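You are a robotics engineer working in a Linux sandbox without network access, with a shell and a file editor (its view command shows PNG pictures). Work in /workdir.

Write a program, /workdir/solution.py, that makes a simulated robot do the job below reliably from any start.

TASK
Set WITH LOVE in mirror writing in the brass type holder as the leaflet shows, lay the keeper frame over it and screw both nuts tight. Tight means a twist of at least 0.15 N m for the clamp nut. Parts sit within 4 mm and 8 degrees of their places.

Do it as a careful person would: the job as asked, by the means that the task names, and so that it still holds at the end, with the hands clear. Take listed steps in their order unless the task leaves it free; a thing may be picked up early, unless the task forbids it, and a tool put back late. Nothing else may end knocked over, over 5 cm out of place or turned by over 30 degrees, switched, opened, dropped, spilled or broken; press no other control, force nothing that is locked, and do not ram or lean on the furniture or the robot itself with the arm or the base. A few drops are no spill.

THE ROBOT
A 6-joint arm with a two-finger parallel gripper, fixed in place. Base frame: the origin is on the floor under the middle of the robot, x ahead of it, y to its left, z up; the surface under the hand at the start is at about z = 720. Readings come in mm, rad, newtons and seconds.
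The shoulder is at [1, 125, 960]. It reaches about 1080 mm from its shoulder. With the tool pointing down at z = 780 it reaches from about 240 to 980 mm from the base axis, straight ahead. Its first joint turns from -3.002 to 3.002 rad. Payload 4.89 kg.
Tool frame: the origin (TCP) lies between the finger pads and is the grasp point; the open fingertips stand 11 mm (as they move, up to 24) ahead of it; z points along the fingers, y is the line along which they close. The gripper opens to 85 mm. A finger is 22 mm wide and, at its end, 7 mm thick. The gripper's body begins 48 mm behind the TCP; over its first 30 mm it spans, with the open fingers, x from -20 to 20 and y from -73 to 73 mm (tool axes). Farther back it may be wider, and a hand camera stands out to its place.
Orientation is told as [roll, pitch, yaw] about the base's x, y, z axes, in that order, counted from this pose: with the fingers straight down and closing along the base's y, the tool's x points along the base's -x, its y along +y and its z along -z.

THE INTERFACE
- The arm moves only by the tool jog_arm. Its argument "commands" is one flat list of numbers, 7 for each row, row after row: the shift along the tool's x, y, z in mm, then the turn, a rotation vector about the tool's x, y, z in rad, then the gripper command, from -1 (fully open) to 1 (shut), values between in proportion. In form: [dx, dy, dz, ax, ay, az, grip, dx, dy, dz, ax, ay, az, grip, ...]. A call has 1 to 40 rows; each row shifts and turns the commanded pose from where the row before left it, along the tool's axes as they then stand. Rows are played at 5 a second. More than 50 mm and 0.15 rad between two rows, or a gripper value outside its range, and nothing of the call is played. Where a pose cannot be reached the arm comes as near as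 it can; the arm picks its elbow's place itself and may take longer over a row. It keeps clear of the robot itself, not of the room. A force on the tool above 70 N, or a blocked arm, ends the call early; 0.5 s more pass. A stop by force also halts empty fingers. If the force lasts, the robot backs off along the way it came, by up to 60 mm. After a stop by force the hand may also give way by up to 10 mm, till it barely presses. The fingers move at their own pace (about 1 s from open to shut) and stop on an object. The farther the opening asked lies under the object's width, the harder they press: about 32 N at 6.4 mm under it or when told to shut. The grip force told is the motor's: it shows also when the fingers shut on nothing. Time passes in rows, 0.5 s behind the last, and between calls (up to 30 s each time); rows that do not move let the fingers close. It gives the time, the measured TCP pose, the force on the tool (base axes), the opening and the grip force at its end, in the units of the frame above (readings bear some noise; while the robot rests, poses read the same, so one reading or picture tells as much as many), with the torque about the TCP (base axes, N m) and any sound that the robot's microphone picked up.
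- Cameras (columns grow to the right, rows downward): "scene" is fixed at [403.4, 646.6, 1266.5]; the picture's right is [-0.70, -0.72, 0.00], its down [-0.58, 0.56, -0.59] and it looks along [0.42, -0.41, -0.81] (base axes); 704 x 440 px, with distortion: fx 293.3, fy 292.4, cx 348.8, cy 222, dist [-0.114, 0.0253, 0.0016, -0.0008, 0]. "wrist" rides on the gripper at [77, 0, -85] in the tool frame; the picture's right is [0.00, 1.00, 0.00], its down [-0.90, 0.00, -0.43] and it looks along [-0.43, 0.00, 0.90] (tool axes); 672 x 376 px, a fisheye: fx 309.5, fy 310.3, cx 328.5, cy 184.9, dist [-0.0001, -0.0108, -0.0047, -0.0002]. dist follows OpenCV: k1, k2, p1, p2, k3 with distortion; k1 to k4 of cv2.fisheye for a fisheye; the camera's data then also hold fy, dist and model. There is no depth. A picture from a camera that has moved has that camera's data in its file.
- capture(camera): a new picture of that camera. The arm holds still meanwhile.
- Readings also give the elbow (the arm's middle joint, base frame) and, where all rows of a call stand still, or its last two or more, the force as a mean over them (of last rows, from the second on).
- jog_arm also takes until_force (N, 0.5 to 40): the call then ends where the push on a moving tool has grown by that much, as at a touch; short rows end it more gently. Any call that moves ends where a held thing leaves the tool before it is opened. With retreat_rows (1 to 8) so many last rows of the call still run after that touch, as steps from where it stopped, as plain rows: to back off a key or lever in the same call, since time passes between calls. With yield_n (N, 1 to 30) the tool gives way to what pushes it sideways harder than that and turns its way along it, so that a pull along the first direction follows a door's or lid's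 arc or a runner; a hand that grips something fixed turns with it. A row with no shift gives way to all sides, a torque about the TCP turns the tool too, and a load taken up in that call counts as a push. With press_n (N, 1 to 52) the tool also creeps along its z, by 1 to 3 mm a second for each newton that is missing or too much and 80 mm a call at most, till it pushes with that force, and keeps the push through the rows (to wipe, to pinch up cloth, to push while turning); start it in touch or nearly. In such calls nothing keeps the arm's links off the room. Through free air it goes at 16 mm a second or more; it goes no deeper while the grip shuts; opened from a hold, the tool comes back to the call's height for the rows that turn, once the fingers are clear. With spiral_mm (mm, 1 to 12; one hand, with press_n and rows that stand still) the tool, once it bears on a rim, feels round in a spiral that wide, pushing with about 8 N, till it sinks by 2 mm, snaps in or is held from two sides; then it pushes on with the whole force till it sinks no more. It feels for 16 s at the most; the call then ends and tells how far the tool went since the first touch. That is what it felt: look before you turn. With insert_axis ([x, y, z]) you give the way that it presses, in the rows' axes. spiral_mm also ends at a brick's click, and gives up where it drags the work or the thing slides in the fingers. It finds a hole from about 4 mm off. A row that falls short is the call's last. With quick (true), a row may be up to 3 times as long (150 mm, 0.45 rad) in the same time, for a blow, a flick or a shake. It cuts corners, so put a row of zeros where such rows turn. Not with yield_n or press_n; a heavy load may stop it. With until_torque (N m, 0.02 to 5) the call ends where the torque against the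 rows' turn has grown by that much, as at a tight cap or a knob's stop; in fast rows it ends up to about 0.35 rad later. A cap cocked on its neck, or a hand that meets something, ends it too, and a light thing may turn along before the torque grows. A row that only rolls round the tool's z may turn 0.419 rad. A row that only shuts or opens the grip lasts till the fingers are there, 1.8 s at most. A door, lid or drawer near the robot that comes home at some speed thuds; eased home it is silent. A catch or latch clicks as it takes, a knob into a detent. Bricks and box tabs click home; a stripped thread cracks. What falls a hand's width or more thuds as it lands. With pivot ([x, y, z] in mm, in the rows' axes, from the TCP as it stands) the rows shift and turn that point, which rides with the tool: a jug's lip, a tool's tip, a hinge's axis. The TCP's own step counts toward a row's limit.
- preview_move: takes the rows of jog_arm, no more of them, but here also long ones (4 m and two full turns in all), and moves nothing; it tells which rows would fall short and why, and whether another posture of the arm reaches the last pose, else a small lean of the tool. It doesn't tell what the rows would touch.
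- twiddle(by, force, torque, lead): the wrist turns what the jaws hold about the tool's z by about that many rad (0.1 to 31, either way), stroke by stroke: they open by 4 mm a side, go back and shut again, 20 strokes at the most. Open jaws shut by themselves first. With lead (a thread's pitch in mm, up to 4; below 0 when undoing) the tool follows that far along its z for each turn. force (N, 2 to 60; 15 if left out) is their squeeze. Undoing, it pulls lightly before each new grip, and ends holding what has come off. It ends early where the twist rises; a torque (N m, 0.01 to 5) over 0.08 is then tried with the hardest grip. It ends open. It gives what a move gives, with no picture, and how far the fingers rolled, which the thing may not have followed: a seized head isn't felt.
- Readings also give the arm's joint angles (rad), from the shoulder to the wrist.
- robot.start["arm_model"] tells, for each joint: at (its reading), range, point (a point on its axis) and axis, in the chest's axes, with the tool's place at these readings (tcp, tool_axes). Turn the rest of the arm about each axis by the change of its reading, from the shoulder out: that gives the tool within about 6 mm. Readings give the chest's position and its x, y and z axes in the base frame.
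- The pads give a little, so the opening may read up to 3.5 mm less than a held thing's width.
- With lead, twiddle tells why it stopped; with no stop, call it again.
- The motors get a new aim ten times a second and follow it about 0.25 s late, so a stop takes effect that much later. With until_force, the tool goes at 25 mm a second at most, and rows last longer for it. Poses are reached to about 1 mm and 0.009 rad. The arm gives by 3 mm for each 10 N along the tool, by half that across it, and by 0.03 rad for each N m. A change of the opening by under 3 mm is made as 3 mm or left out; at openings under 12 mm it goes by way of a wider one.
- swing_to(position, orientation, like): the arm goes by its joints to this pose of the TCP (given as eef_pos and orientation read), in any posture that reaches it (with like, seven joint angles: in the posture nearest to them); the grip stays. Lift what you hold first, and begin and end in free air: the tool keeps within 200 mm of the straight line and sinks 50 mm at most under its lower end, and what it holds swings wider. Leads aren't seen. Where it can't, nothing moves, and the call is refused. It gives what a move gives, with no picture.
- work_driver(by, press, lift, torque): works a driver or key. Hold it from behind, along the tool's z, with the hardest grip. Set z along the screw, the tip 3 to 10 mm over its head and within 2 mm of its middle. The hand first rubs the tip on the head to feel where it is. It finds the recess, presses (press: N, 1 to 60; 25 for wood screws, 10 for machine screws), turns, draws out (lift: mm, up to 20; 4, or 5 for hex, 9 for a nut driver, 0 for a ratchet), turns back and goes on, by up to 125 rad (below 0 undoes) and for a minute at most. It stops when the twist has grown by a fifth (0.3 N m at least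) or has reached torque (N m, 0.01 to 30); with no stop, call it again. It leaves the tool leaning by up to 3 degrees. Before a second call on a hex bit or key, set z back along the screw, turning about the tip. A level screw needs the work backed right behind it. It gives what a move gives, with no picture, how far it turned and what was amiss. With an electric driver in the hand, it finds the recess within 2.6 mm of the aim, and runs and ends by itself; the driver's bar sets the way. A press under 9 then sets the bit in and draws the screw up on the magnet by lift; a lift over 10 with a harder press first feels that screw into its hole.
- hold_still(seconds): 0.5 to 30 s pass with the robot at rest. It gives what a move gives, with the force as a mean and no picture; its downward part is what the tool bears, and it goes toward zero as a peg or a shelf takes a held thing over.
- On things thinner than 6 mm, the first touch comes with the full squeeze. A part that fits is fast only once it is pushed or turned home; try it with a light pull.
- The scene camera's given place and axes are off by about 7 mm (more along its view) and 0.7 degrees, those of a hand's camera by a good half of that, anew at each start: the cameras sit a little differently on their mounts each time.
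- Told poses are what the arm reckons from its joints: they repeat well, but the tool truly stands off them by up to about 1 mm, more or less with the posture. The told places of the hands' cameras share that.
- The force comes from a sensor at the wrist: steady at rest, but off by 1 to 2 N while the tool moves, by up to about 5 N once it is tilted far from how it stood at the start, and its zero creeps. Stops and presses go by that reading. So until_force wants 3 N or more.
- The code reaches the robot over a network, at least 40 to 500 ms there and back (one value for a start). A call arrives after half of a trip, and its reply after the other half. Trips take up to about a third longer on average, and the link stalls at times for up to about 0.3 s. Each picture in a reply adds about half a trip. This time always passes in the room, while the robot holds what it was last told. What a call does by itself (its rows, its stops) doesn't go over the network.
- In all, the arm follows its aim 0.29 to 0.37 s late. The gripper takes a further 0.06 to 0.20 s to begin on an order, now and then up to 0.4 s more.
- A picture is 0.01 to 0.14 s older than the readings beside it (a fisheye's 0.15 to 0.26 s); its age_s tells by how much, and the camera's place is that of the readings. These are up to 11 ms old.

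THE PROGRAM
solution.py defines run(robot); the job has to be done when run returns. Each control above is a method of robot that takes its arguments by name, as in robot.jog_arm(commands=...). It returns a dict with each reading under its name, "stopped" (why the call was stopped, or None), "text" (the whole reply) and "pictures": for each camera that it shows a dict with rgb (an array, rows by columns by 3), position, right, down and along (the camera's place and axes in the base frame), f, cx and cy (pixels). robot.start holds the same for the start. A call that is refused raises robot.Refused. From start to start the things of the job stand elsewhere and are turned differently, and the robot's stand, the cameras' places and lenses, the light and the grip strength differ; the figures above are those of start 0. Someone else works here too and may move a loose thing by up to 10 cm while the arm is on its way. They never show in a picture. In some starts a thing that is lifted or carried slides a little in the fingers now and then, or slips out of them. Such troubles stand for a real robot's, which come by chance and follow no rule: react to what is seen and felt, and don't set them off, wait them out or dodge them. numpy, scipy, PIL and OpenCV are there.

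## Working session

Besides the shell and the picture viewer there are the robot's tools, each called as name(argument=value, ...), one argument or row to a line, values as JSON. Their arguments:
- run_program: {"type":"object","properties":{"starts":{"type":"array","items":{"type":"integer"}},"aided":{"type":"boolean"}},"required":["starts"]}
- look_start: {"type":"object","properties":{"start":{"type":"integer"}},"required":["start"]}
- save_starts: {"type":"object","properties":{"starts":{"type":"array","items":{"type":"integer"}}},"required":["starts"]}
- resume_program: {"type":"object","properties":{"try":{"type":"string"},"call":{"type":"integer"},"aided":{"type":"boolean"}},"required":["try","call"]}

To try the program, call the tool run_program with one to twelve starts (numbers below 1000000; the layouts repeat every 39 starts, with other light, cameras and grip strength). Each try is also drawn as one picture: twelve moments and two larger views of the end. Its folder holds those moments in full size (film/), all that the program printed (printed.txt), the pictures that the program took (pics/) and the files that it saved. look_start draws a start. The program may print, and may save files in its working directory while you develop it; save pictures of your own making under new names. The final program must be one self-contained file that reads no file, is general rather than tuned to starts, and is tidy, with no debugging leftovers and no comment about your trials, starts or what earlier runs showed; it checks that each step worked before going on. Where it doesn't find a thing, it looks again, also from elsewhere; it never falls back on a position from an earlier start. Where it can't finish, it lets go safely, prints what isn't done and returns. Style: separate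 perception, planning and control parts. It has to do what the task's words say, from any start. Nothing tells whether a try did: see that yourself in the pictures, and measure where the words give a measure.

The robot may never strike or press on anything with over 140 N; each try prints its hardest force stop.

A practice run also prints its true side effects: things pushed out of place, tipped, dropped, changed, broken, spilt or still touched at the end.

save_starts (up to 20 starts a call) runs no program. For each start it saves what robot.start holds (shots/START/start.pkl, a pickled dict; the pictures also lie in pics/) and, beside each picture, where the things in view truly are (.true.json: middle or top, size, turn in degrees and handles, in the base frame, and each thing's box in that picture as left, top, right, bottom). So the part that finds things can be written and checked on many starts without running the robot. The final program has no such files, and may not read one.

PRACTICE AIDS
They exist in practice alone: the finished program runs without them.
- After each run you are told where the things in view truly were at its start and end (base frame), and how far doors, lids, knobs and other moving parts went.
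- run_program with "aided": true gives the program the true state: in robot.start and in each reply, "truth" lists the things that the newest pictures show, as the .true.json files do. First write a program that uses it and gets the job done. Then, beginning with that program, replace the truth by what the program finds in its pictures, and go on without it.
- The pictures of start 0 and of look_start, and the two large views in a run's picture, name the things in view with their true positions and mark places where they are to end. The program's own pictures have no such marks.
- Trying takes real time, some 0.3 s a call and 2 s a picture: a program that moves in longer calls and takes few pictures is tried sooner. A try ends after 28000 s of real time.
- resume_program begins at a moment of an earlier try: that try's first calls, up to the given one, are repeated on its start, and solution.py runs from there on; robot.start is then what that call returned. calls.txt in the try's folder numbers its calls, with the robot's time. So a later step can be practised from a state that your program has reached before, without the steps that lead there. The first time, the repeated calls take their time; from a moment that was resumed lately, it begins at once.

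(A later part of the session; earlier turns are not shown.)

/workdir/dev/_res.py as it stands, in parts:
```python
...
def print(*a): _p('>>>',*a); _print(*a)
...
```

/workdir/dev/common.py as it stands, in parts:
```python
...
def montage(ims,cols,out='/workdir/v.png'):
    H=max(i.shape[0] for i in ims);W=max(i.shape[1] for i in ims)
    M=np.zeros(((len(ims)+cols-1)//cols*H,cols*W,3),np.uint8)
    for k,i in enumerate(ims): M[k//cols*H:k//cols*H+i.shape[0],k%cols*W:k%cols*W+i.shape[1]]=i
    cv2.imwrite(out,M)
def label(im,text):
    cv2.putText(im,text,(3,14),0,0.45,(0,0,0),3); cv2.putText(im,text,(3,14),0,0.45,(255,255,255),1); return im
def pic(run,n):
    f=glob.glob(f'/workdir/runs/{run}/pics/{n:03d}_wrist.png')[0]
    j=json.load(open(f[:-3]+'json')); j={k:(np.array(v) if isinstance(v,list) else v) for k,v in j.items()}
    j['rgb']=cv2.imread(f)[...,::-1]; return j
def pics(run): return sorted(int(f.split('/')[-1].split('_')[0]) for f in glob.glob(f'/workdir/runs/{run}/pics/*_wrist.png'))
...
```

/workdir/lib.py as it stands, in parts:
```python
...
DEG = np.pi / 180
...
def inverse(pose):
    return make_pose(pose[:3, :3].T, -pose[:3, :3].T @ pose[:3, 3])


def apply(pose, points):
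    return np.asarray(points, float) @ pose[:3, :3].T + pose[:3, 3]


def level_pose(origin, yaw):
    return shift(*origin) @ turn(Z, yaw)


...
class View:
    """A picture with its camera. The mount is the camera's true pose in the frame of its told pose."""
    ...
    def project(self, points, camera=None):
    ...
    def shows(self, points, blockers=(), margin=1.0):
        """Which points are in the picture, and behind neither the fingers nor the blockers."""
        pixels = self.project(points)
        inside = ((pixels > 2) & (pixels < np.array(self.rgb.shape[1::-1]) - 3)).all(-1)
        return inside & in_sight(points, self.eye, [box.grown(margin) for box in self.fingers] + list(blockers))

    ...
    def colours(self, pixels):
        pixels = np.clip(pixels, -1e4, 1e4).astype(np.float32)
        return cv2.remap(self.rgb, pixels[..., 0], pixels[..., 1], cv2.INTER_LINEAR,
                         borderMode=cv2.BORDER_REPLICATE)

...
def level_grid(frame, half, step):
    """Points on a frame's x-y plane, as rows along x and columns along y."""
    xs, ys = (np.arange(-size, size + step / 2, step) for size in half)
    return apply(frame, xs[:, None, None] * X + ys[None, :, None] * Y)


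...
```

run_program(
  starts=[317,316,319,321,322,323,326,327,328,329,332,337],
)

```text
start 317: the program ran to its end; ended at 1893 s after 890 calls; force stops 0; side effects: none; picture: runs/043_start317/film.png
truly, at the start (base frame, mm): letter w slug middle [701.0, 449.0, 741.0], turned 148.0 degrees; letter i slug middle [702.0, 311.0, 732.0], turned -36.0 degrees; letter t slug middle [732.0, 418.0, 741.0], turned -97.0 degrees; letter h slug middle [525.0, 725.0, 741.0], turned -69.0 degrees; spacer slug middle [824.0, 323.0, 738.0], turned -89.0 degrees; letter l slug middle [583.0, 475.0, 741.0], turned 96.0 degrees; letter o slug middle [532.0, 542.0, 741.0], turned -16.0 degrees; letter v slug middle [817.0, 418.0, 741.0], turned -132.0 degrees; letter e slug middle [655.0, 510.0, 741.0], turned 110.0 degrees; keeper frame middle [816.0, 605.0, 742.0], turned -45.0 degrees; clamp nut middle [654.0, 711.0, 749.0], turned -45.0 degrees; clamp nut middle [923.0, 442.0, 749.0], turned -45.0 degrees
truly, at the end (base frame, mm): letter w slug middle [777.0, 488.0, 749.0], turned -45.0 degrees; letter i slug middle [766.0, 500.0, 749.0], turned 135.0 degrees; letter t slug middle [758.0, 508.0, 749.0], turned -45.0 degrees; letter h slug middle [747.0, 519.0, 749.0], turned -45.0 degrees; spacer slug middle [738.0, 527.0, 746.0], turned -45.0 degrees; letter l slug middle [732.0, 534.0, 749.0], turned -45.0 degrees; letter o slug middle [721.0, 545.0, 749.0], turned -45.0 degrees; letter v slug middle [709.0, 557.0, 749.0], turned -45.0 degrees; letter e slug middle [699.0, 567.0, 749.0], turned -45.0 degrees; keeper frame middle [740.0, 526.0, 746.0], turned -45.0 degrees; clamp nut middle [678.0, 588.0, 756.0], turned 120.0 degrees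; clamp nut middle [800.0, 466.0, 756.0], turned -131.0 degrees; letter n slug middle [626.0, 626.0, 741.0], turned -45.0 degrees; letter k slug middle [544.0, 615.0, 741.0], turned -45.0 degrees; type holder middle [739.0, 527.0, 745.0], turned -45.0 degrees; type kit board middle [746.0, 534.0, 733.0], turned -45.0 degrees
Could not yet set the line of type: a move was cut short (stopped in row 4: the held thing left the tool; the commanded pose is now the measured one).
Could not yet set the line of type: a move was cut short (stopped in row 4: the held thing left the tool; the commanded pose is now the measured one).
A nut is down on the keeper frame and holds 0.32 N m.
A nut is down on the keeper frame and holds 0.29 N m.
Done.

start 316: the program ran to its end; ended at 1550 s after 752 calls; force stops 0; side effects: none; picture: runs/043_start316/film.png
truly, at the start (base frame, mm): letter w slug middle [823.0, 328.0, 741.0], turned 63.0 degrees; letter i slug middle [589.0, 360.0, 731.0], turned -132.0 degrees; letter t slug middle [657.0, 303.0, 731.0], turned 145.0 degrees; letter h slug middle [671.0, 446.0, 741.0], turned 54.0 degrees; spacer slug middle [724.0, 345.0, 738.0], turned -57.0 degrees; letter l slug middle [503.0, 502.0, 741.0], turned 115.0 degrees; letter o slug middle [504.0, 626.0, 741.0], turned -72.0 degrees; letter v slug middle [791.0, 226.0, 741.0], turned 38.0 degrees; letter e slug middle [583.0, 476.0, 741.0], turned -26.0 degrees; keeper frame middle [781.0, 570.0, 742.0], turned -45.0 degrees; clamp nut middle [618.0, 676.0, 749.0], turned -45.0 degrees; clamp nut middle [887.0, 407.0, 749.0], turned -45.0 degrees
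truly, at the end (base frame, mm): letter w slug middle [742.0, 453.0, 749.0], turned -45.0 degrees; letter i slug middle [730.0, 464.0, 749.0], turned 135.0 degrees; letter t slug middle [722.0, 472.0, 749.0], turned -45.0 degrees; letter h slug middle [711.0, 483.0, 749.0], turned -45.0 degrees; spacer slug middle [703.0, 492.0, 746.0], turned -45.0 degrees; letter l slug middle [696.0, 498.0, 749.0], turned -45.0 degrees; letter o slug middle [686.0, 509.0, 749.0], turned 135.0 degrees; letter v slug middle [673.0, 521.0, 749.0], turned -45.0 degrees; letter e slug middle [663.0, 531.0, 749.0], turned -45.0 degrees; keeper frame middle [704.0, 491.0, 746.0], turned -45.0 degrees; clamp nut middle [643.0, 552.0, 756.0], turned 83.0 degrees; clamp nut middle [764.0, 430.0, 756.0], turned -142.0 degrees; letter n slug middle [590.0, 591.0, 741.0], turned -45.0 degrees; type holder middle [703.0, 491.0, 745.0], turned -45.0 degrees; type kit board middle [710.0, 499.0, 733.0], turned -45.0 degrees; letter k slug middle [509.0, 580.0, 741.0], turned -45.0 degrees
A nut is down on the keeper frame and holds 0.34 N m.
A nut is down on the keeper frame and holds 0.33 N m.
Done.

start 319: the program ran to its end; ended at 2168 s after 1109 calls; force stops 0; side effects: none; picture: runs/043_start319/film.png
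truly, at the start (base frame, mm): letter w slug middle [619.0, 410.0, 741.0], turned 110.0 degrees; letter i slug middle [683.0, 234.0, 741.0], turned -138.0 degrees; letter t slug middle [449.0, 466.0, 741.0], turned -180.0 degrees; letter h slug middle [600.0, 349.0, 741.0], turned -168.0 degrees; spacer slug middle [745.0, 193.0, 738.0], turned -179.0 degrees; letter l slug middle [499.0, 512.0, 741.0], turned 60.0 degrees; letter o slug middle [456.0, 653.0, 741.0], turned 0.0 degrees; letter v slug middle [518.0, 363.0, 728.0], turned -9.0 degrees; letter e slug middle [495.0, 385.0, 731.0], turned -22.0 degrees; keeper frame middle [746.0, 534.0, 742.0], turned -45.0 degrees; clamp nut middle [583.0, 640.0, 749.0], turned -45.0 degrees; clamp nut middle [852.0, 372.0, 749.0], turned -45.0 degrees; letter k slug middle [474.0, 545.0, 741.0], turned -45.0 degrees; letter n slug middle [555.0, 555.0, 741.0], turned -45.0 degrees; type holder middle [668.0, 456.0, 745.0], turned -45.0 degrees
truly, at the end (base frame, mm): letter w slug middle [707.0, 419.0, 749.0], turned -45.0 degrees; letter i slug middle [695.0, 430.0, 749.0], turned 135.0 degrees; letter t slug middle [687.0, 438.0, 749.0], turned -45.0 degrees; letter h slug middle [676.0, 449.0, 749.0], turned -45.0 degrees; spacer slug middle [668.0, 458.0, 746.0], turned 135.0 degrees; letter l slug middle [661.0, 465.0, 749.0], turned -45.0 degrees; letter o slug middle [650.0, 475.0, 749.0], turned -45.0 degrees; letter v slug middle [638.0, 487.0, 749.0], turned -45.0 degrees; letter e slug middle [628.0, 498.0, 749.0], turned -45.0 degrees; keeper frame middle [669.0, 457.0, 746.0], turned -45.0 degrees; clamp nut middle [608.0, 518.0, 756.0], turned 86.0 degrees; clamp nut middle [729.0, 396.0, 756.0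], turned 84.0 degrees; letter n slug middle [555.0, 556.0, 741.0], turned -45.0 degrees; letter k slug middle [474.0, 545.0, 741.0], turned -45.0 degrees; type holder middle [668.0, 457.0, 745.0], turned -45.0 degrees; type kit board middle [675.0, 464.0, 733.0], turned -45.0 degrees
Could not yet set the line of type: a move was cut short (stopped in row 16: the held thing left the tool; the commanded pose is now the measured one).
Could not yet set the line of type: a move was cut short (stopped in row 14: the held thing left the tool; the commanded pose is now the measured one).
Could not yet set the line of type: a move was cut short (stopped in row 7: the held thing left the tool; the commanded pose is now the measured one).
Could not yet set the line of type: a move was cut short (stopped in row 10: the held thing left the tool; the commanded pose is now the measured one).
A nut is down on the keeper frame and holds 0.29 N m.
A nut is down on the keeper frame and holds 0.33 N m.
Done.

start 321: the program ran to its end; ended at 1656 s after 876 calls; force stops 0; side effects: none; picture: runs/043_start321/film.png
truly, at the start (base frame, mm): letter w slug middle [485.0, 361.0, 741.0], turned 26.0 degrees; letter i slug middle [424.0, 368.0, 741.0], turned -33.0 degrees; letter t slug middle [450.0, 334.0, 741.0], turned -148.0 degrees; letter h slug middle [280.0, 451.0, 728.0], turned 73.0 degrees; spacer slug middle [639.0, 244.0, 738.0], turned -125.0 degrees; letter l slug middle [234.0, 518.0, 731.0], turned 57.0 degrees; letter o slug middle [445.0, 427.0, 741.0], turned 162.0 degrees; letter v slug middle [528.0, 216.0, 731.0], turned 85.0 degrees; letter e slug middle [368.0, 377.0, 731.0], turned 17.0 degrees; keeper frame middle [569.0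, 569.0, 742.0], turned -45.0 degrees; clamp nut middle [407.0, 675.0, 749.0], turned -45.0 degrees; clamp nut middle [675.0, 407.0, 749.0], turned -45.0 degrees; type holder middle [491.0, 491.0, 745.0], turned -45.0 degrees
truly, at the end (base frame, mm): letter w slug middle [530.0, 454.0, 749.0], turned -45.0 degrees; letter i slug middle [518.0, 465.0, 749.0], turned -45.0 degrees; letter t slug middle [510.0, 473.0, 749.0], turned -45.0 degrees; letter h slug middle [499.0, 484.0, 749.0], turned 135.0 degrees; spacer slug middle [491.0, 493.0, 746.0], turned -45.0 degrees; letter l slug middle [484.0, 500.0, 749.0], turned -45.0 degrees; letter o slug middle [474.0, 510.0, 749.0], turned 135.0 degrees; letter v slug middle [462.0, 522.0, 749.0], turned -45.0 degrees; letter e slug middle [452.0, 533.0, 749.0], turned -45.0 degrees; keeper frame middle [492.0, 493.0, 746.0], turned -45.0 degrees; clamp nut middle [431.0, 553.0, 756.0], turned 86.0 degrees; clamp nut middle [552.0, 431.0, 756.0], turned 88.0 degrees; letter n slug middle [378.0, 591.0, 741.0], turned -45.0 degrees; type holder middle [492.0, 492.0, 745.0], turned -45.0 degrees; type kit board middle [499.0, 499.0, 733.0], turned -45.0 degrees; letter k slug middle [297.0, 580.0, 741.0], turned -45.0 degrees
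A nut is down on the keeper frame and holds 0.32 N m.
A nut is down on the keeper frame and holds 0.29 N m.
Done.

start 322: the program ran to its end; ended at 1529 s after 941 calls; force stops 0; side effects: none; picture: runs/043_start322/film.png
truly, at the start (base frame, mm): letter w slug middle [546.0, 399.0, 741.0], turned -179.0 degrees; letter i slug middle [757.0, 224.0, 741.0], turned 127.0 degrees; letter t slug middle [436.0, 490.0, 741.0], turned 46.0 degrees; letter h slug middle [472.0, 443.0, 741.0], turned -96.0 degrees; spacer slug middle [542.0, 501.0, 738.0], turned 95.0 degrees; letter l slug middle [376.0, 564.0, 741.0], turned -113.0 degrees; letter o slug middle [381.0, 640.0, 741.0], turned 136.0 degrees; letter v slug middle [502.0, 479.0, 741.0], turned 23.0 degrees; letter e slug middle [618.0, 256.0, 726.0], turned 39.0 degrees; keeper frame middle [711.0, 569.0, 742.0], turned -45.0 degrees; clamp nut middle [548.0, 675.0, 749.0], turned -45.0 degrees; clamp nut middle [817.0, 407.0, 749.0], turned -45.0 degrees; type holder middle [633.0, 491.0, 745.0], turned -45.0 degrees; type kit board middle [640.0, 499.0, 733.0], turned -45.0 degrees
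truly, at the end (base frame, mm): letter w slug middle [672.0, 453.0, 749.0], turned -45.0 degrees; letter i slug middle [660.0, 465.0, 749.0], turned -45.0 degrees; letter t slug middle [652.0, 473.0, 749.0], turned -45.0 degrees; letter h slug middle [641.0, 484.0, 749.0], turned -45.0 degrees; spacer slug middle [633.0, 492.0, 746.0], turned -45.0 degrees; letter l slug middle [626.0, 499.0, 749.0], turned -45.0 degrees; letter o slug middle [615.0, 510.0, 749.0], turned -45.0 degrees; letter v slug middle [603.0, 522.0, 749.0], turned -45.0 degrees; letter e slug middle [593.0, 532.0, 749.0], turned -45.0 degrees; keeper frame middle [634.0, 491.0, 746.0], turned -45.0 degrees; clamp nut middle [573.0, 553.0, 756.0], turned 86.0 degrees; clamp nut middle [694.0, 431.0, 756.0], turned 91.0 degrees; letter n slug middle [520.0, 591.0, 741.0], turned -45.0 degrees; type holder middle [633.0, 492.0, 745.0], turned -45.0 degrees; type kit board middle [640.0, 499.0, 733.0], turned -45.0 degrees; letter k slug middle [438.0, 580.0, 741.0], turned -45.0 degrees
A nut is down on the keeper frame and holds 0.25 N m.
A nut is down on the keeper frame and holds 0.28 N m.
Done.

start 323: the program ran to its end; ended at 1671 s after 918 calls; force stops 0; side effects: none; picture: runs/043_start323/film.png
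truly, at the start (base frame, mm): letter w slug middle [380.0, 540.0, 741.0], turned -108.0 degrees; letter i slug middle [706.0, 264.0, 731.0], turned -9.0 degrees; letter t slug middle [388.0, 438.0, 731.0], turned -141.0 degrees; letter h slug middle [299.0, 559.0, 741.0], turned -33.0 degrees; spacer slug middle [733.0, 294.0, 728.0], turned 106.0 degrees; letter l slug middle [467.0, 464.0, 741.0], turned 73.0 degrees; letter o slug middle [417.0, 503.0, 741.0], turned -40.0 degrees; letter v slug middle [540.0, 334.0, 741.0], turned 96.0 degrees; letter e slug middle [486.0, 370.0, 741.0], turned 68.0 degrees; keeper frame middle [605.0, 605.0, 742.0], turned -45.0 degrees; clamp nut middle [442.0, 711.0, 749.0], turned -45.0 degrees; clamp nut middle [711.0, 442.0, 749.0], turned -45.0 degrees; type holder middle [527.0, 527.0, 745.0], turned -45.0 degrees; type kit board middle [534.0, 534.0, 733.0], turned -45.0 degrees; letter n slug middle [414.0, 626.0, 741.0], turned -45.0 degrees; letter k slug middle [332.0, 615.0, 741.0], turned -45.0 degrees
truly, at the end (base frame, mm): letter w slug middle [565.0, 488.0, 749.0], turned -45.0 degrees; letter i slug middle [554.0, 500.0, 749.0], turned -45.0 degrees; letter t slug middle [546.0, 508.0, 749.0], turned -45.0 degrees; letter h slug middle [535.0, 519.0, 749.0], turned -45.0 degrees; spacer slug middle [526.0, 527.0, 746.0], turned 135.0 degrees; letter l slug middle [520.0, 534.0, 749.0], turned -45.0 degrees; letter o slug middle [509.0, 545.0, 749.0], turned -45.0 degrees; letter v slug middle [497.0, 557.0, 749.0], turned -45.0 degrees; letter e slug middle [487.0, 567.0, 749.0], turned -45.0 degrees; keeper frame middle [527.0, 527.0, 746.0], turned -45.0 degrees; clamp nut middle [466.0, 587.0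, 756.0], turned 89.0 degrees; clamp nut middle [588.0, 465.0, 756.0], turned 90.0 degrees; letter n slug middle [414.0, 626.0, 741.0], turned -45.0 degrees; type holder middle [527.0, 526.0, 745.0], turned -45.0 degrees; type kit board middle [534.0, 534.0, 733.0], turned -45.0 degrees; letter k slug middle [332.0, 615.0, 741.0], turned -45.0 degrees
A nut is down on the keeper frame and holds 0.23 N m.
A nut is down on the keeper frame and holds 0.26 N m.
Done.

start 326: the program ran to its end; ended at 1580 s after 823 calls; force stops 0; side effects: none; picture: runs/043_start326/film.png
truly, at the start (base frame, mm): letter w slug middle [610.0, 306.0, 741.0], turned -57.0 degrees; letter i slug middle [830.0, 133.0, 741.0], turned -109.0 degrees; letter t slug middle [644.0, 181.0, 731.0], turned -131.0 degrees; letter h slug middle [583.0, 366.0, 741.0], turned 119.0 degrees; spacer slug middle [629.0, 346.0, 738.0], turned -8.0 degrees; letter l slug middle [402.0, 400.0, 726.0], turned -129.0 degrees; letter o slug middle [530.0, 281.0, 731.0], turned 90.0 degrees; letter v slug middle [751.0, 204.0, 741.0], turned 52.0 degrees; letter e slug middle [724.0, 147.0, 741.0], turned -94.0 degrees; keeper frame middle [746.0, 463.0, 742.0], turned -45.0 degrees; clamp nut middle [583.0, 569.0, 749.0], turned -45.0 degrees; clamp nut middle [852.0, 301.0, 749.0], turned -45.0 degrees; letter k slug middle [474.0, 474.0, 741.0], turned -45.0 degrees; letter n slug middle [555.0, 484.0, 741.0], turned -45.0 degrees; type holder middle [668.0, 385.0, 745.0], turned -45.0 degrees; type kit board middle [675.0, 392.0, 733.0], turned -45.0 degrees
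truly, at the end (base frame, mm): letter w slug middle [707.0, 347.0, 749.0], turned -45.0 degrees; letter i slug middle [696.0, 358.0, 749.0], turned 135.0 degrees; letter t slug middle [688.0, 367.0, 749.0], turned -45.0 degrees; letter h slug middle [677.0, 378.0, 749.0], turned -45.0 degrees; spacer slug middle [668.0, 386.0, 746.0], turned -45.0 degrees; letter l slug middle [662.0, 393.0, 749.0], turned -45.0 degrees; letter o slug middle [651.0, 404.0, 749.0], turned -45.0 degrees; letter v slug middle [639.0, 416.0, 749.0], turned -45.0 degrees; letter e slug middle [629.0, 426.0, 749.0], turned -45.0 degrees; keeper frame middle [670.0, 385.0, 746.0], turned -45.0 degrees; clamp nut middle [608.0, 446.0, 756.0], turned 87.0 degrees; clamp nut middle [730.0, 324.0, 756.0], turned 86.0 degrees; letter n slug middle [555.0, 485.0, 741.0], turned -45.0 degrees; type holder middle [669.0, 385.0, 745.0], turned -45.0 degrees; type kit board middle [675.0, 393.0, 733.0], turned -45.0 degrees; letter k slug middle [474.0, 474.0, 741.0], turned -45.0 degrees
A nut is down on the keeper frame and holds 0.33 N m.
A nut is down on the keeper frame and holds 0.30 N m.
Done.

start 327: the program ran to its end; ended at 1806 s after 876 calls; force stops 0; side effects: none; picture: runs/043_start327/film.png
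truly, at the start (base frame, mm): letter w slug middle [755.0, 311.0, 741.0], turned -98.0 degrees; letter i slug middle [523.0, 494.0, 741.0], turned -89.0 degrees; letter t slug middle [486.0, 694.0, 741.0], turned 179.0 degrees; letter h slug middle [457.0, 492.0, 731.0], turned 173.0 degrees; spacer slug middle [660.0, 292.0, 728.0], turned 59.0 degrees; letter l slug middle [614.0, 484.0, 741.0], turned -111.0 degrees; letter o slug middle [432.0, 735.0, 731.0], turned -68.0 degrees; letter v slug middle [679.0, 339.0, 741.0], turned -178.0 degrees; letter e slug middle [844.0, 333.0, 741.0], turned 104.0 degrees; keeper frame middle [746.0, 605.0, 742.0], turned -45.0 degrees; clamp nut middle [583.0, 711.0, 749.0], turned -45.0 degrees; clamp nut middle [852.0, 442.0, 749.0], turned -45.0 degrees; type holder middle [668.0, 527.0, 745.0], turned -45.0 degrees; type kit board middle [675.0, 534.0, 733.0], turned -45.0 degrees
truly, at the end (base frame, mm): letter w slug middle [707.0, 488.0, 749.0], turned -45.0 degrees; letter i slug middle [695.0, 499.0, 749.0], turned -45.0 degrees; letter t slug middle [687.0, 508.0, 749.0], turned -45.0 degrees; letter h slug middle [676.0, 519.0, 749.0], turned 135.0 degrees; letter l slug middle [661.0, 534.0, 749.0], turned -45.0 degrees; letter o slug middle [650.0, 544.0, 749.0], turned 135.0 degrees; letter v slug middle [638.0, 556.0, 749.0], turned -45.0 degrees; letter e slug middle [628.0, 567.0, 749.0], turned -45.0 degrees; keeper frame middle [669.0, 526.0, 746.0], turned -45.0 degrees; clamp nut middle [608.0, 587.0, 756.0], turned 84.0 degrees; clamp nut middle [729.0, 465.0, 756.0], turned 83.0 degrees; letter n slug middle [555.0, 626.0, 741.0], turned -45.0 degrees; letter k slug middle [474.0, 615.0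, 741.0], turned -45.0 degrees; type holder middle [668.0, 526.0, 745.0], turned -45.0 degrees; type kit board middle [675.0, 534.0, 733.0], turned -45.0 degrees; foil type leaflet middle [861.0, 733.0, 853.0], turned -45.0 degrees
Could not yet set the line of type: a move was cut short (stopped in row 8: the held thing left the tool; the commanded pose is now the measured one).
Could not yet lay the keeper frame on: a move was cut short (stopped in row 4: the held thing left the tool; the commanded pose is now the measured one).
A nut is down on the keeper frame and holds 0.35 N m.
A nut is down on the keeper frame and holds 0.34 N m.
Done.

start 328: the program ran to its end; ended at 1560 s after 846 calls; force stops 0; side effects: none; picture: runs/043_start328/film.png
truly, at the start (base frame, mm): letter w slug middle [675.0, 368.0, 741.0], turned 89.0 degrees; letter i slug middle [590.0, 400.0, 741.0], turned 133.0 degrees; letter t slug middle [714.0, 231.0, 741.0], turned 96.0 degrees; letter h slug middle [440.0, 610.0, 731.0], turned -12.0 degrees; spacer slug middle [862.0, 197.0, 738.0], turned -64.0 degrees; letter l slug middle [589.0, 329.0, 741.0], turned 123.0 degrees; letter o slug middle [513.0, 572.0, 741.0], turned -106.0 degrees; letter v slug middle [646.0, 275.0, 741.0], turned -135.0 degrees; letter e slug middle [700.0, 331.0, 741.0], turned -27.0 degrees; keeper frame middle [781.0, 499.0, 742.0], turned -45.0 degrees; clamp nut middle [619.0, 605.0, 749.0], turned -45.0 degrees; clamp nut middle [887.0, 336.0, 749.0], turned -45.0 degrees; letter k slug middle [509.0, 509.0, 741.0], turned -45.0 degrees; letter n slug middle [590.0, 520.0, 741.0], turned -45.0 degrees
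truly, at the end (base frame, mm): letter w slug middle [743.0, 383.0, 749.0], turned -45.0 degrees; letter i slug middle [731.0, 394.0, 749.0], turned 135.0 degrees; letter t slug middle [723.0, 402.0, 749.0], turned -45.0 degrees; letter h slug middle [712.0, 413.0, 749.0], turned 135.0 degrees; spacer slug middle [704.0, 421.0, 746.0], turned -45.0 degrees; letter l slug middle [697.0, 428.0, 749.0], turned -45.0 degrees; letter o slug middle [686.0, 439.0, 749.0], turned -45.0 degrees; letter v slug middle [674.0, 451.0, 749.0], turned -45.0 degrees; letter e slug middle [664.0, 461.0, 749.0], turned -45.0 degrees; keeper frame middle [705.0, 421.0, 746.0], turned -45.0 degrees; clamp nut middle [644.0, 481.0, 756.0], turned 87.0 degrees; clamp nut middle [765.0, 360.0, 756.0], turned 85.0 degrees; letter n slug middle [591.0, 520.0, 741.0], turned -45.0 degrees; letter k slug middle [509.0, 509.0, 741.0], turned -45.0 degrees; type holder middle [704.0, 421.0, 745.0], turned -45.0 degrees; type kit board middle [711.0, 428.0, 733.0], turned -45.0 degrees
Could not yet set the line of type: a move was cut short (stopped in row 7: the held thing left the tool; the commanded pose is now the measured one).
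A nut is down on the keeper frame and holds 0.37 N m.
A nut is down on the keeper frame and holds 0.30 N m.
Done.

start 329: the program ran to its end; ended at 1605 s after 847 calls; force stops 0; side effects: none; picture: runs/043_start329/film.png
truly, at the start (base frame, mm): letter w slug middle [706.0, 152.0, 741.0], turned -132.0 degrees; letter i slug middle [546.0, 330.0, 741.0], turned 51.0 degrees; letter t slug middle [674.0, 252.0, 741.0], turned 36.0 degrees; letter h slug middle [324.0, 410.0, 728.0], turned 38.0 degrees; spacer slug middle [770.0, 151.0, 738.0], turned 82.0 degrees; letter l slug middle [344.0, 472.0, 741.0], turned 49.0 degrees; letter o slug middle [384.0, 359.0, 731.0], turned 94.0 degrees; letter v slug middle [542.0, 238.0, 741.0], turned 174.0 degrees; letter e slug middle [666.0, 183.0, 741.0], turned -108.0 degrees; keeper frame middle [675.0, 463.0, 742.0], turned -45.0 degrees; clamp nut middle [512.0, 569.0, 749.0], turned -45.0 degrees; clamp nut middle [781.0, 301.0, 749.0], turned -45.0 degrees; letter k slug middle [403.0, 474.0, 741.0], turned -45.0 degrees; letter n slug middle [484.0, 485.0, 741.0], turned -45.0 degrees; type holder middle [597.0, 386.0, 745.0], turned -45.0 degrees; type kit board middle [604.0, 393.0, 733.0], turned -45.0 degrees
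truly, at the end (base frame, mm): letter w slug middle [635.0, 347.0, 749.0], turned -45.0 degrees; letter i slug middle [624.0, 358.0, 749.0], turned -45.0 degrees; letter t slug middle [616.0, 366.0, 749.0], turned -45.0 degrees; letter h slug middle [605.0, 377.0, 749.0], turned -45.0 degrees; spacer slug middle [597.0, 385.0, 746.0], turned 135.0 degrees; letter l slug middle [590.0, 392.0, 749.0], turned -45.0 degrees; letter o slug middle [579.0, 403.0, 749.0], turned -45.0 degrees; letter v slug middle [567.0, 415.0, 749.0], turned -45.0 degrees; letter e slug middle [557.0, 425.0, 749.0], turned -45.0 degrees; keeper frame middle [597.0, 385.0, 746.0], turned -45.0 degrees; clamp nut middle [537.0, 446.0, 756.0], turned 83.0 degrees; clamp nut middle [658.0, 324.0, 756.0], turned 84.0 degrees; letter n slug middle [484.0, 485.0, 741.0], turned -45.0 degrees; type holder middle [597.0, 385.0, 745.0], turned -45.0 degrees; type kit board middle [604.0, 393.0, 733.0], turned -45.0 degrees; letter k slug middle [403.0, 474.0, 741.0], turned -45.0 degrees
A nut is down on the keeper frame and holds 0.35 N m.
A nut is down on the keeper frame and holds 0.32 N m.
Done.

start 332: the program ran to its end; ended at 1584 s after 869 calls; force stops 0; side effects: none; picture: runs/043_start332/film.png
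truly, at the start (base frame, mm): letter w slug middle [754.0, 231.0, 741.0], turned 9.0 degrees; letter i slug middle [688.0, 203.0, 741.0], turned 78.0 degrees; letter t slug middle [581.0, 325.0, 741.0], turned -50.0 degrees; letter h slug middle [502.0, 454.0, 741.0], turned 22.0 degrees; spacer slug middle [467.0, 349.0, 728.0], turned 151.0 degrees; letter l slug middle [477.0, 396.0, 741.0], turned 127.0 degrees; letter o slug middle [344.0, 569.0, 741.0], turned -9.0 degrees; letter v slug middle [508.0, 336.0, 741.0], turned 108.0 degrees; letter e slug middle [735.0, 296.0, 741.0], turned 105.0 degrees; keeper frame middle [675.0, 534.0, 742.0], turned -45.0 degrees; clamp nut middle [513.0, 640.0, 749.0], turned -45.0 degrees; clamp nut middle [781.0, 371.0, 749.0], turned -45.0 degrees
truly, at the end (base frame, mm): letter w slug middle [636.0, 418.0, 749.0], turned -45.0 degrees; letter i slug middle [624.0, 429.0, 749.0], turned -45.0 degrees; letter t slug middle [616.0, 437.0, 749.0], turned -45.0 degrees; letter h slug middle [605.0, 448.0, 749.0], turned 135.0 degrees; spacer slug middle [597.0, 457.0, 746.0], turned -45.0 degrees; letter l slug middle [590.0, 464.0, 749.0], turned -45.0 degrees; letter o slug middle [579.0, 474.0, 749.0], turned 135.0 degrees; letter v slug middle [568.0, 486.0, 749.0], turned -45.0 degrees; letter e slug middle [557.0, 497.0, 749.0], turned -45.0 degrees; keeper frame middle [598.0, 457.0, 746.0], turned -45.0 degrees; clamp nut middle [537.0, 517.0, 756.0], turned 86.0 degrees; clamp nut middle [658.0, 395.0, 756.0], turned 86.0 degrees; letter n slug middle [484.0, 555.0, 741.0], turned -45.0 degrees; letter k slug middle [403.0, 545.0, 741.0], turned -45.0 degrees; type holder middle [597.0, 456.0, 745.0],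 turned -45.0 degrees; type kit board middle [605.0, 463.0, 733.0], turned -45.0 degrees
Could not yet set the line of type: a move was cut short (stopped in row 4: the held thing left the tool; the commanded pose is now the measured one).
A nut is down on the keeper frame and holds 0.30 N m.
A nut is down on the keeper frame and holds 0.31 N m.
Done.

start 337: the program ran to its end; ended at 1369 s after 809 calls; force stops 0; side effects: none; picture: runs/043_start337/film.png
truly, at the start (base frame, mm): letter w slug middle [606.0, 485.0, 741.0], turned -177.0 degrees; letter i slug middle [580.0, 420.0, 741.0], turned -86.0 degrees; letter t slug middle [544.0, 475.0, 741.0], turned 82.0 degrees; letter h slug middle [442.0, 597.0, 741.0], turned 142.0 degrees; spacer slug middle [689.0, 400.0, 738.0], turned 100.0 degrees; letter l slug middle [498.0, 625.0, 741.0], turned -83.0 degrees; letter o slug middle [372.0, 710.0, 741.0], turned -96.0 degrees; letter v slug middle [731.0, 386.0, 741.0], turned -144.0 degrees; letter e slug middle [637.0, 439.0, 741.0], turned 71.0 degrees; keeper frame middle [710.0, 640.0, 742.0], turned -45.0 degrees; clamp nut middle [548.0, 746.0, 749.0], turned -45.0 degrees; clamp nut middle [817.0, 478.0, 749.0], turned -45.0 degrees; type holder middle [633.0, 562.0, 745.0], turned -45.0 degrees; type kit board middle [640.0, 569.0, 733.0], turned -45.0 degrees
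truly, at the end (base frame, mm): letter w slug middle [671.0, 524.0, 749.0], turned -45.0 degrees; letter i slug middle [660.0, 536.0, 749.0], turned -45.0 degrees; letter t slug middle [652.0, 543.0, 749.0], turned -45.0 degrees; letter h slug middle [641.0, 554.0, 749.0], turned -45.0 degrees; spacer slug middle [632.0, 563.0, 746.0], turned 135.0 degrees; letter l slug middle [626.0, 570.0, 749.0], turned -45.0 degrees; letter o slug middle [615.0, 581.0, 749.0], turned -45.0 degrees; letter v slug middle [603.0, 592.0, 749.0], turned -45.0 degrees; letter e slug middle [593.0, 603.0, 749.0], turned -45.0 degrees; keeper frame middle [634.0, 563.0, 746.0], turned -45.0 degrees; clamp nut middle [573.0, 623.0, 756.0], turned 85.0 degrees; clamp nut middle [694.0, 501.0, 756.0], turned 84.0 degrees; letter n slug middle [520.0, 661.0, 741.0], turned -45.0 degrees; type holder middle [633.0, 562.0, 745.0], turned -45.0 degrees; type kit board middle [640.0, 569.0, 733.0], turned -45.0 degrees; letter k slug middle [438.0, 651.0, 741.0], turned -45.0 degrees
A nut is down on the keeper frame and holds 0.30 N m.
A nut is down on the keeper frame and holds 0.30 N m.
Done.
```

```bash
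cd /workdir/dev; cat ends.py; python3 - <<'EOF'
from common import *
import os
ims=[]
for s in (317,316,319,321,322,323,326,327,328,329,332,337):
    run=f'043_start{s}'; P=pics(run); print(s,len(P),P[-3:])
EOF
ls ../runs/043_start327 ../runs/043_start327/film
```

```text
"""montage of the last wrist pictures of runs"""
from common import *
ims=[]
for d in sorted(glob.glob(f'/workdir/runs/{sys.argv[1]}*')):
    run=d.split('/')[-1]; P=pics(run)
    im=cv2.imread(f'{d}/pics/{P[-1]:03d}_wrist.png')[20:300,110:560]
    ims.append(label(im.copy(),run))
montage(ims,3)
317 129 [946, 949, 951]
316 102 [621, 808, 810]
319 189 [1167, 1170, 1172]
321 116 [735, 934, 936]
322 115 [761, 998, 1000]
323 104 [721, 977, 979]
326 114 [697, 880, 882]
327 135 [934, 936, 938]
328 127 [902, 905, 907]
329 122 [720, 903, 905]
332 126 [924, 927, 929]
337 102 [659, 864, 866]
../runs/043_start327:
calls.txt
film
film.png
pics
printed.txt
solution.py

../runs/043_start327/film:
00_0s.png
01_55s.png
02_114s.png
03_166s.png
04_261s.png
05_417s.png
06_644s.png
07_841s.png
08_1037s.png
09_1214s.png
10_1494s.png
11_1806s.png
```

View /workdir/runs/043_start327/film.png

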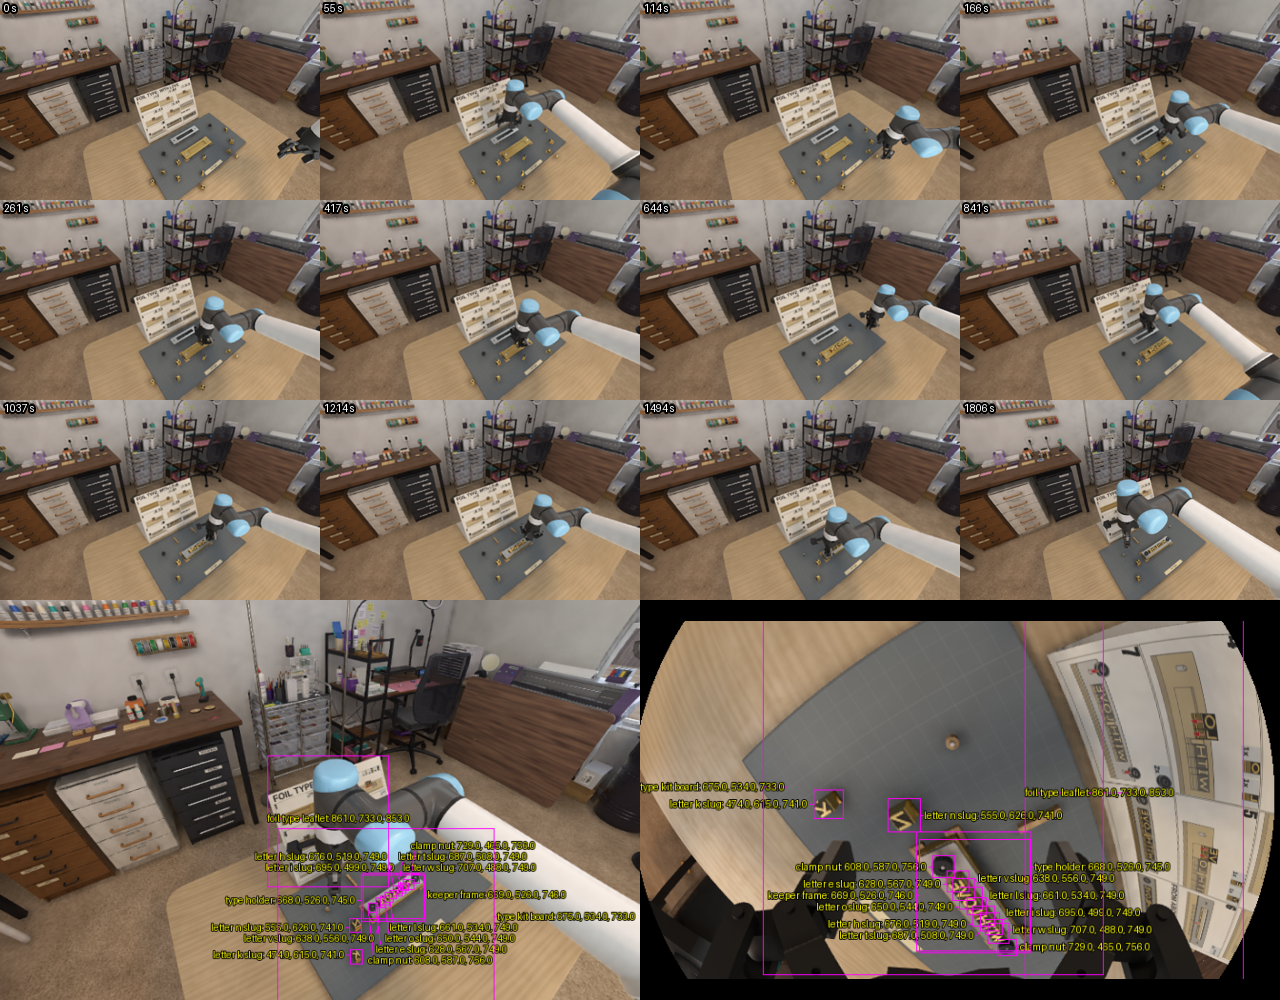

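```bash
cd /workdir/dev; python3 - <<'EOF'
from common import *
H={317:(739,527),316:(703,491),319:(668,457),321:(492,492),322:(633,492),323:(527,526),326:(669,385),327:(668,526),328:(704,421),329:(597,385),332:(597,456),337:(633,562)}
ims=[]
for s,(x,y) in H.items():
    run=f'043_start{s}'; P=pics(run); h=level_pose([x,y,767],-45*DEG)
    best=None
    for n in P[-26:]:
        v=View(pic(run,n),np.eye(4),85.0)
        pts=apply(h,np.array([[a,0,0] for a in range(-90,91,15)],float))
        e=apply(inverse(h),v.eye)
        sc=v.shows(pts).mean()*100-abs(e[0])*0.2-0.1*e[2]+0.01*n
        if best is None or sc>best[0]: best=(sc,n,v)
    _,n,v=best
    g=np.swapaxes(level_grid(h,(112,34),0.4),0,1)[::-1]
    im=np.clip(v.colours(v.project(g))[...,::-1],0,255).astype(np.uint8).copy()
    ims.append(label(im,f'{s} pic {n}'))
montage(ims,2)
EOF
```

```text
(no output)
```

View /workdir/v.png

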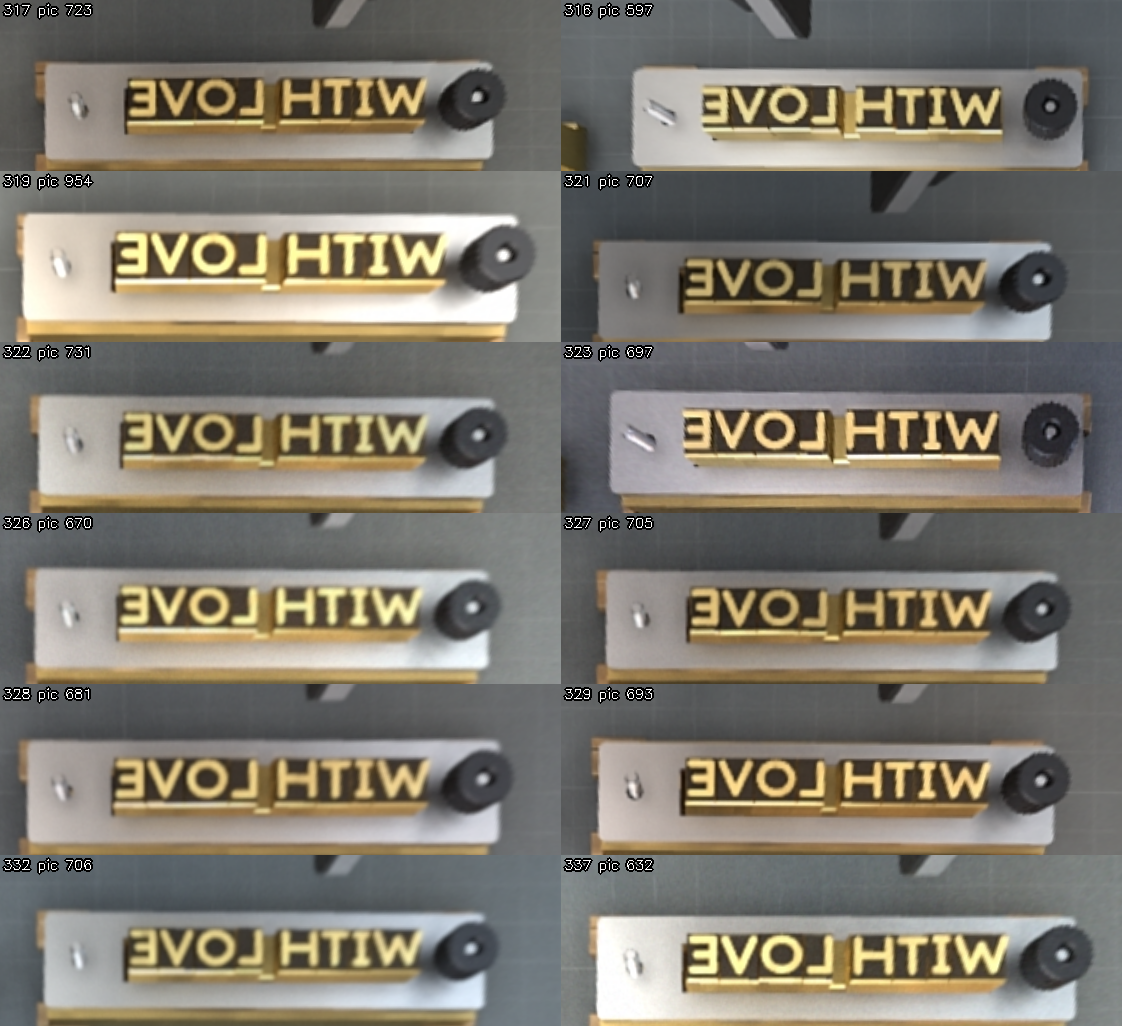

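```bash
cd /workdir; md5sum solution.py runs/043_start317/solution.py
```

```text
da4fd92931328566b4a17cf97397429b  solution.py
da4fd92931328566b4a17cf97397429b  runs/043_start317/solution.py
```

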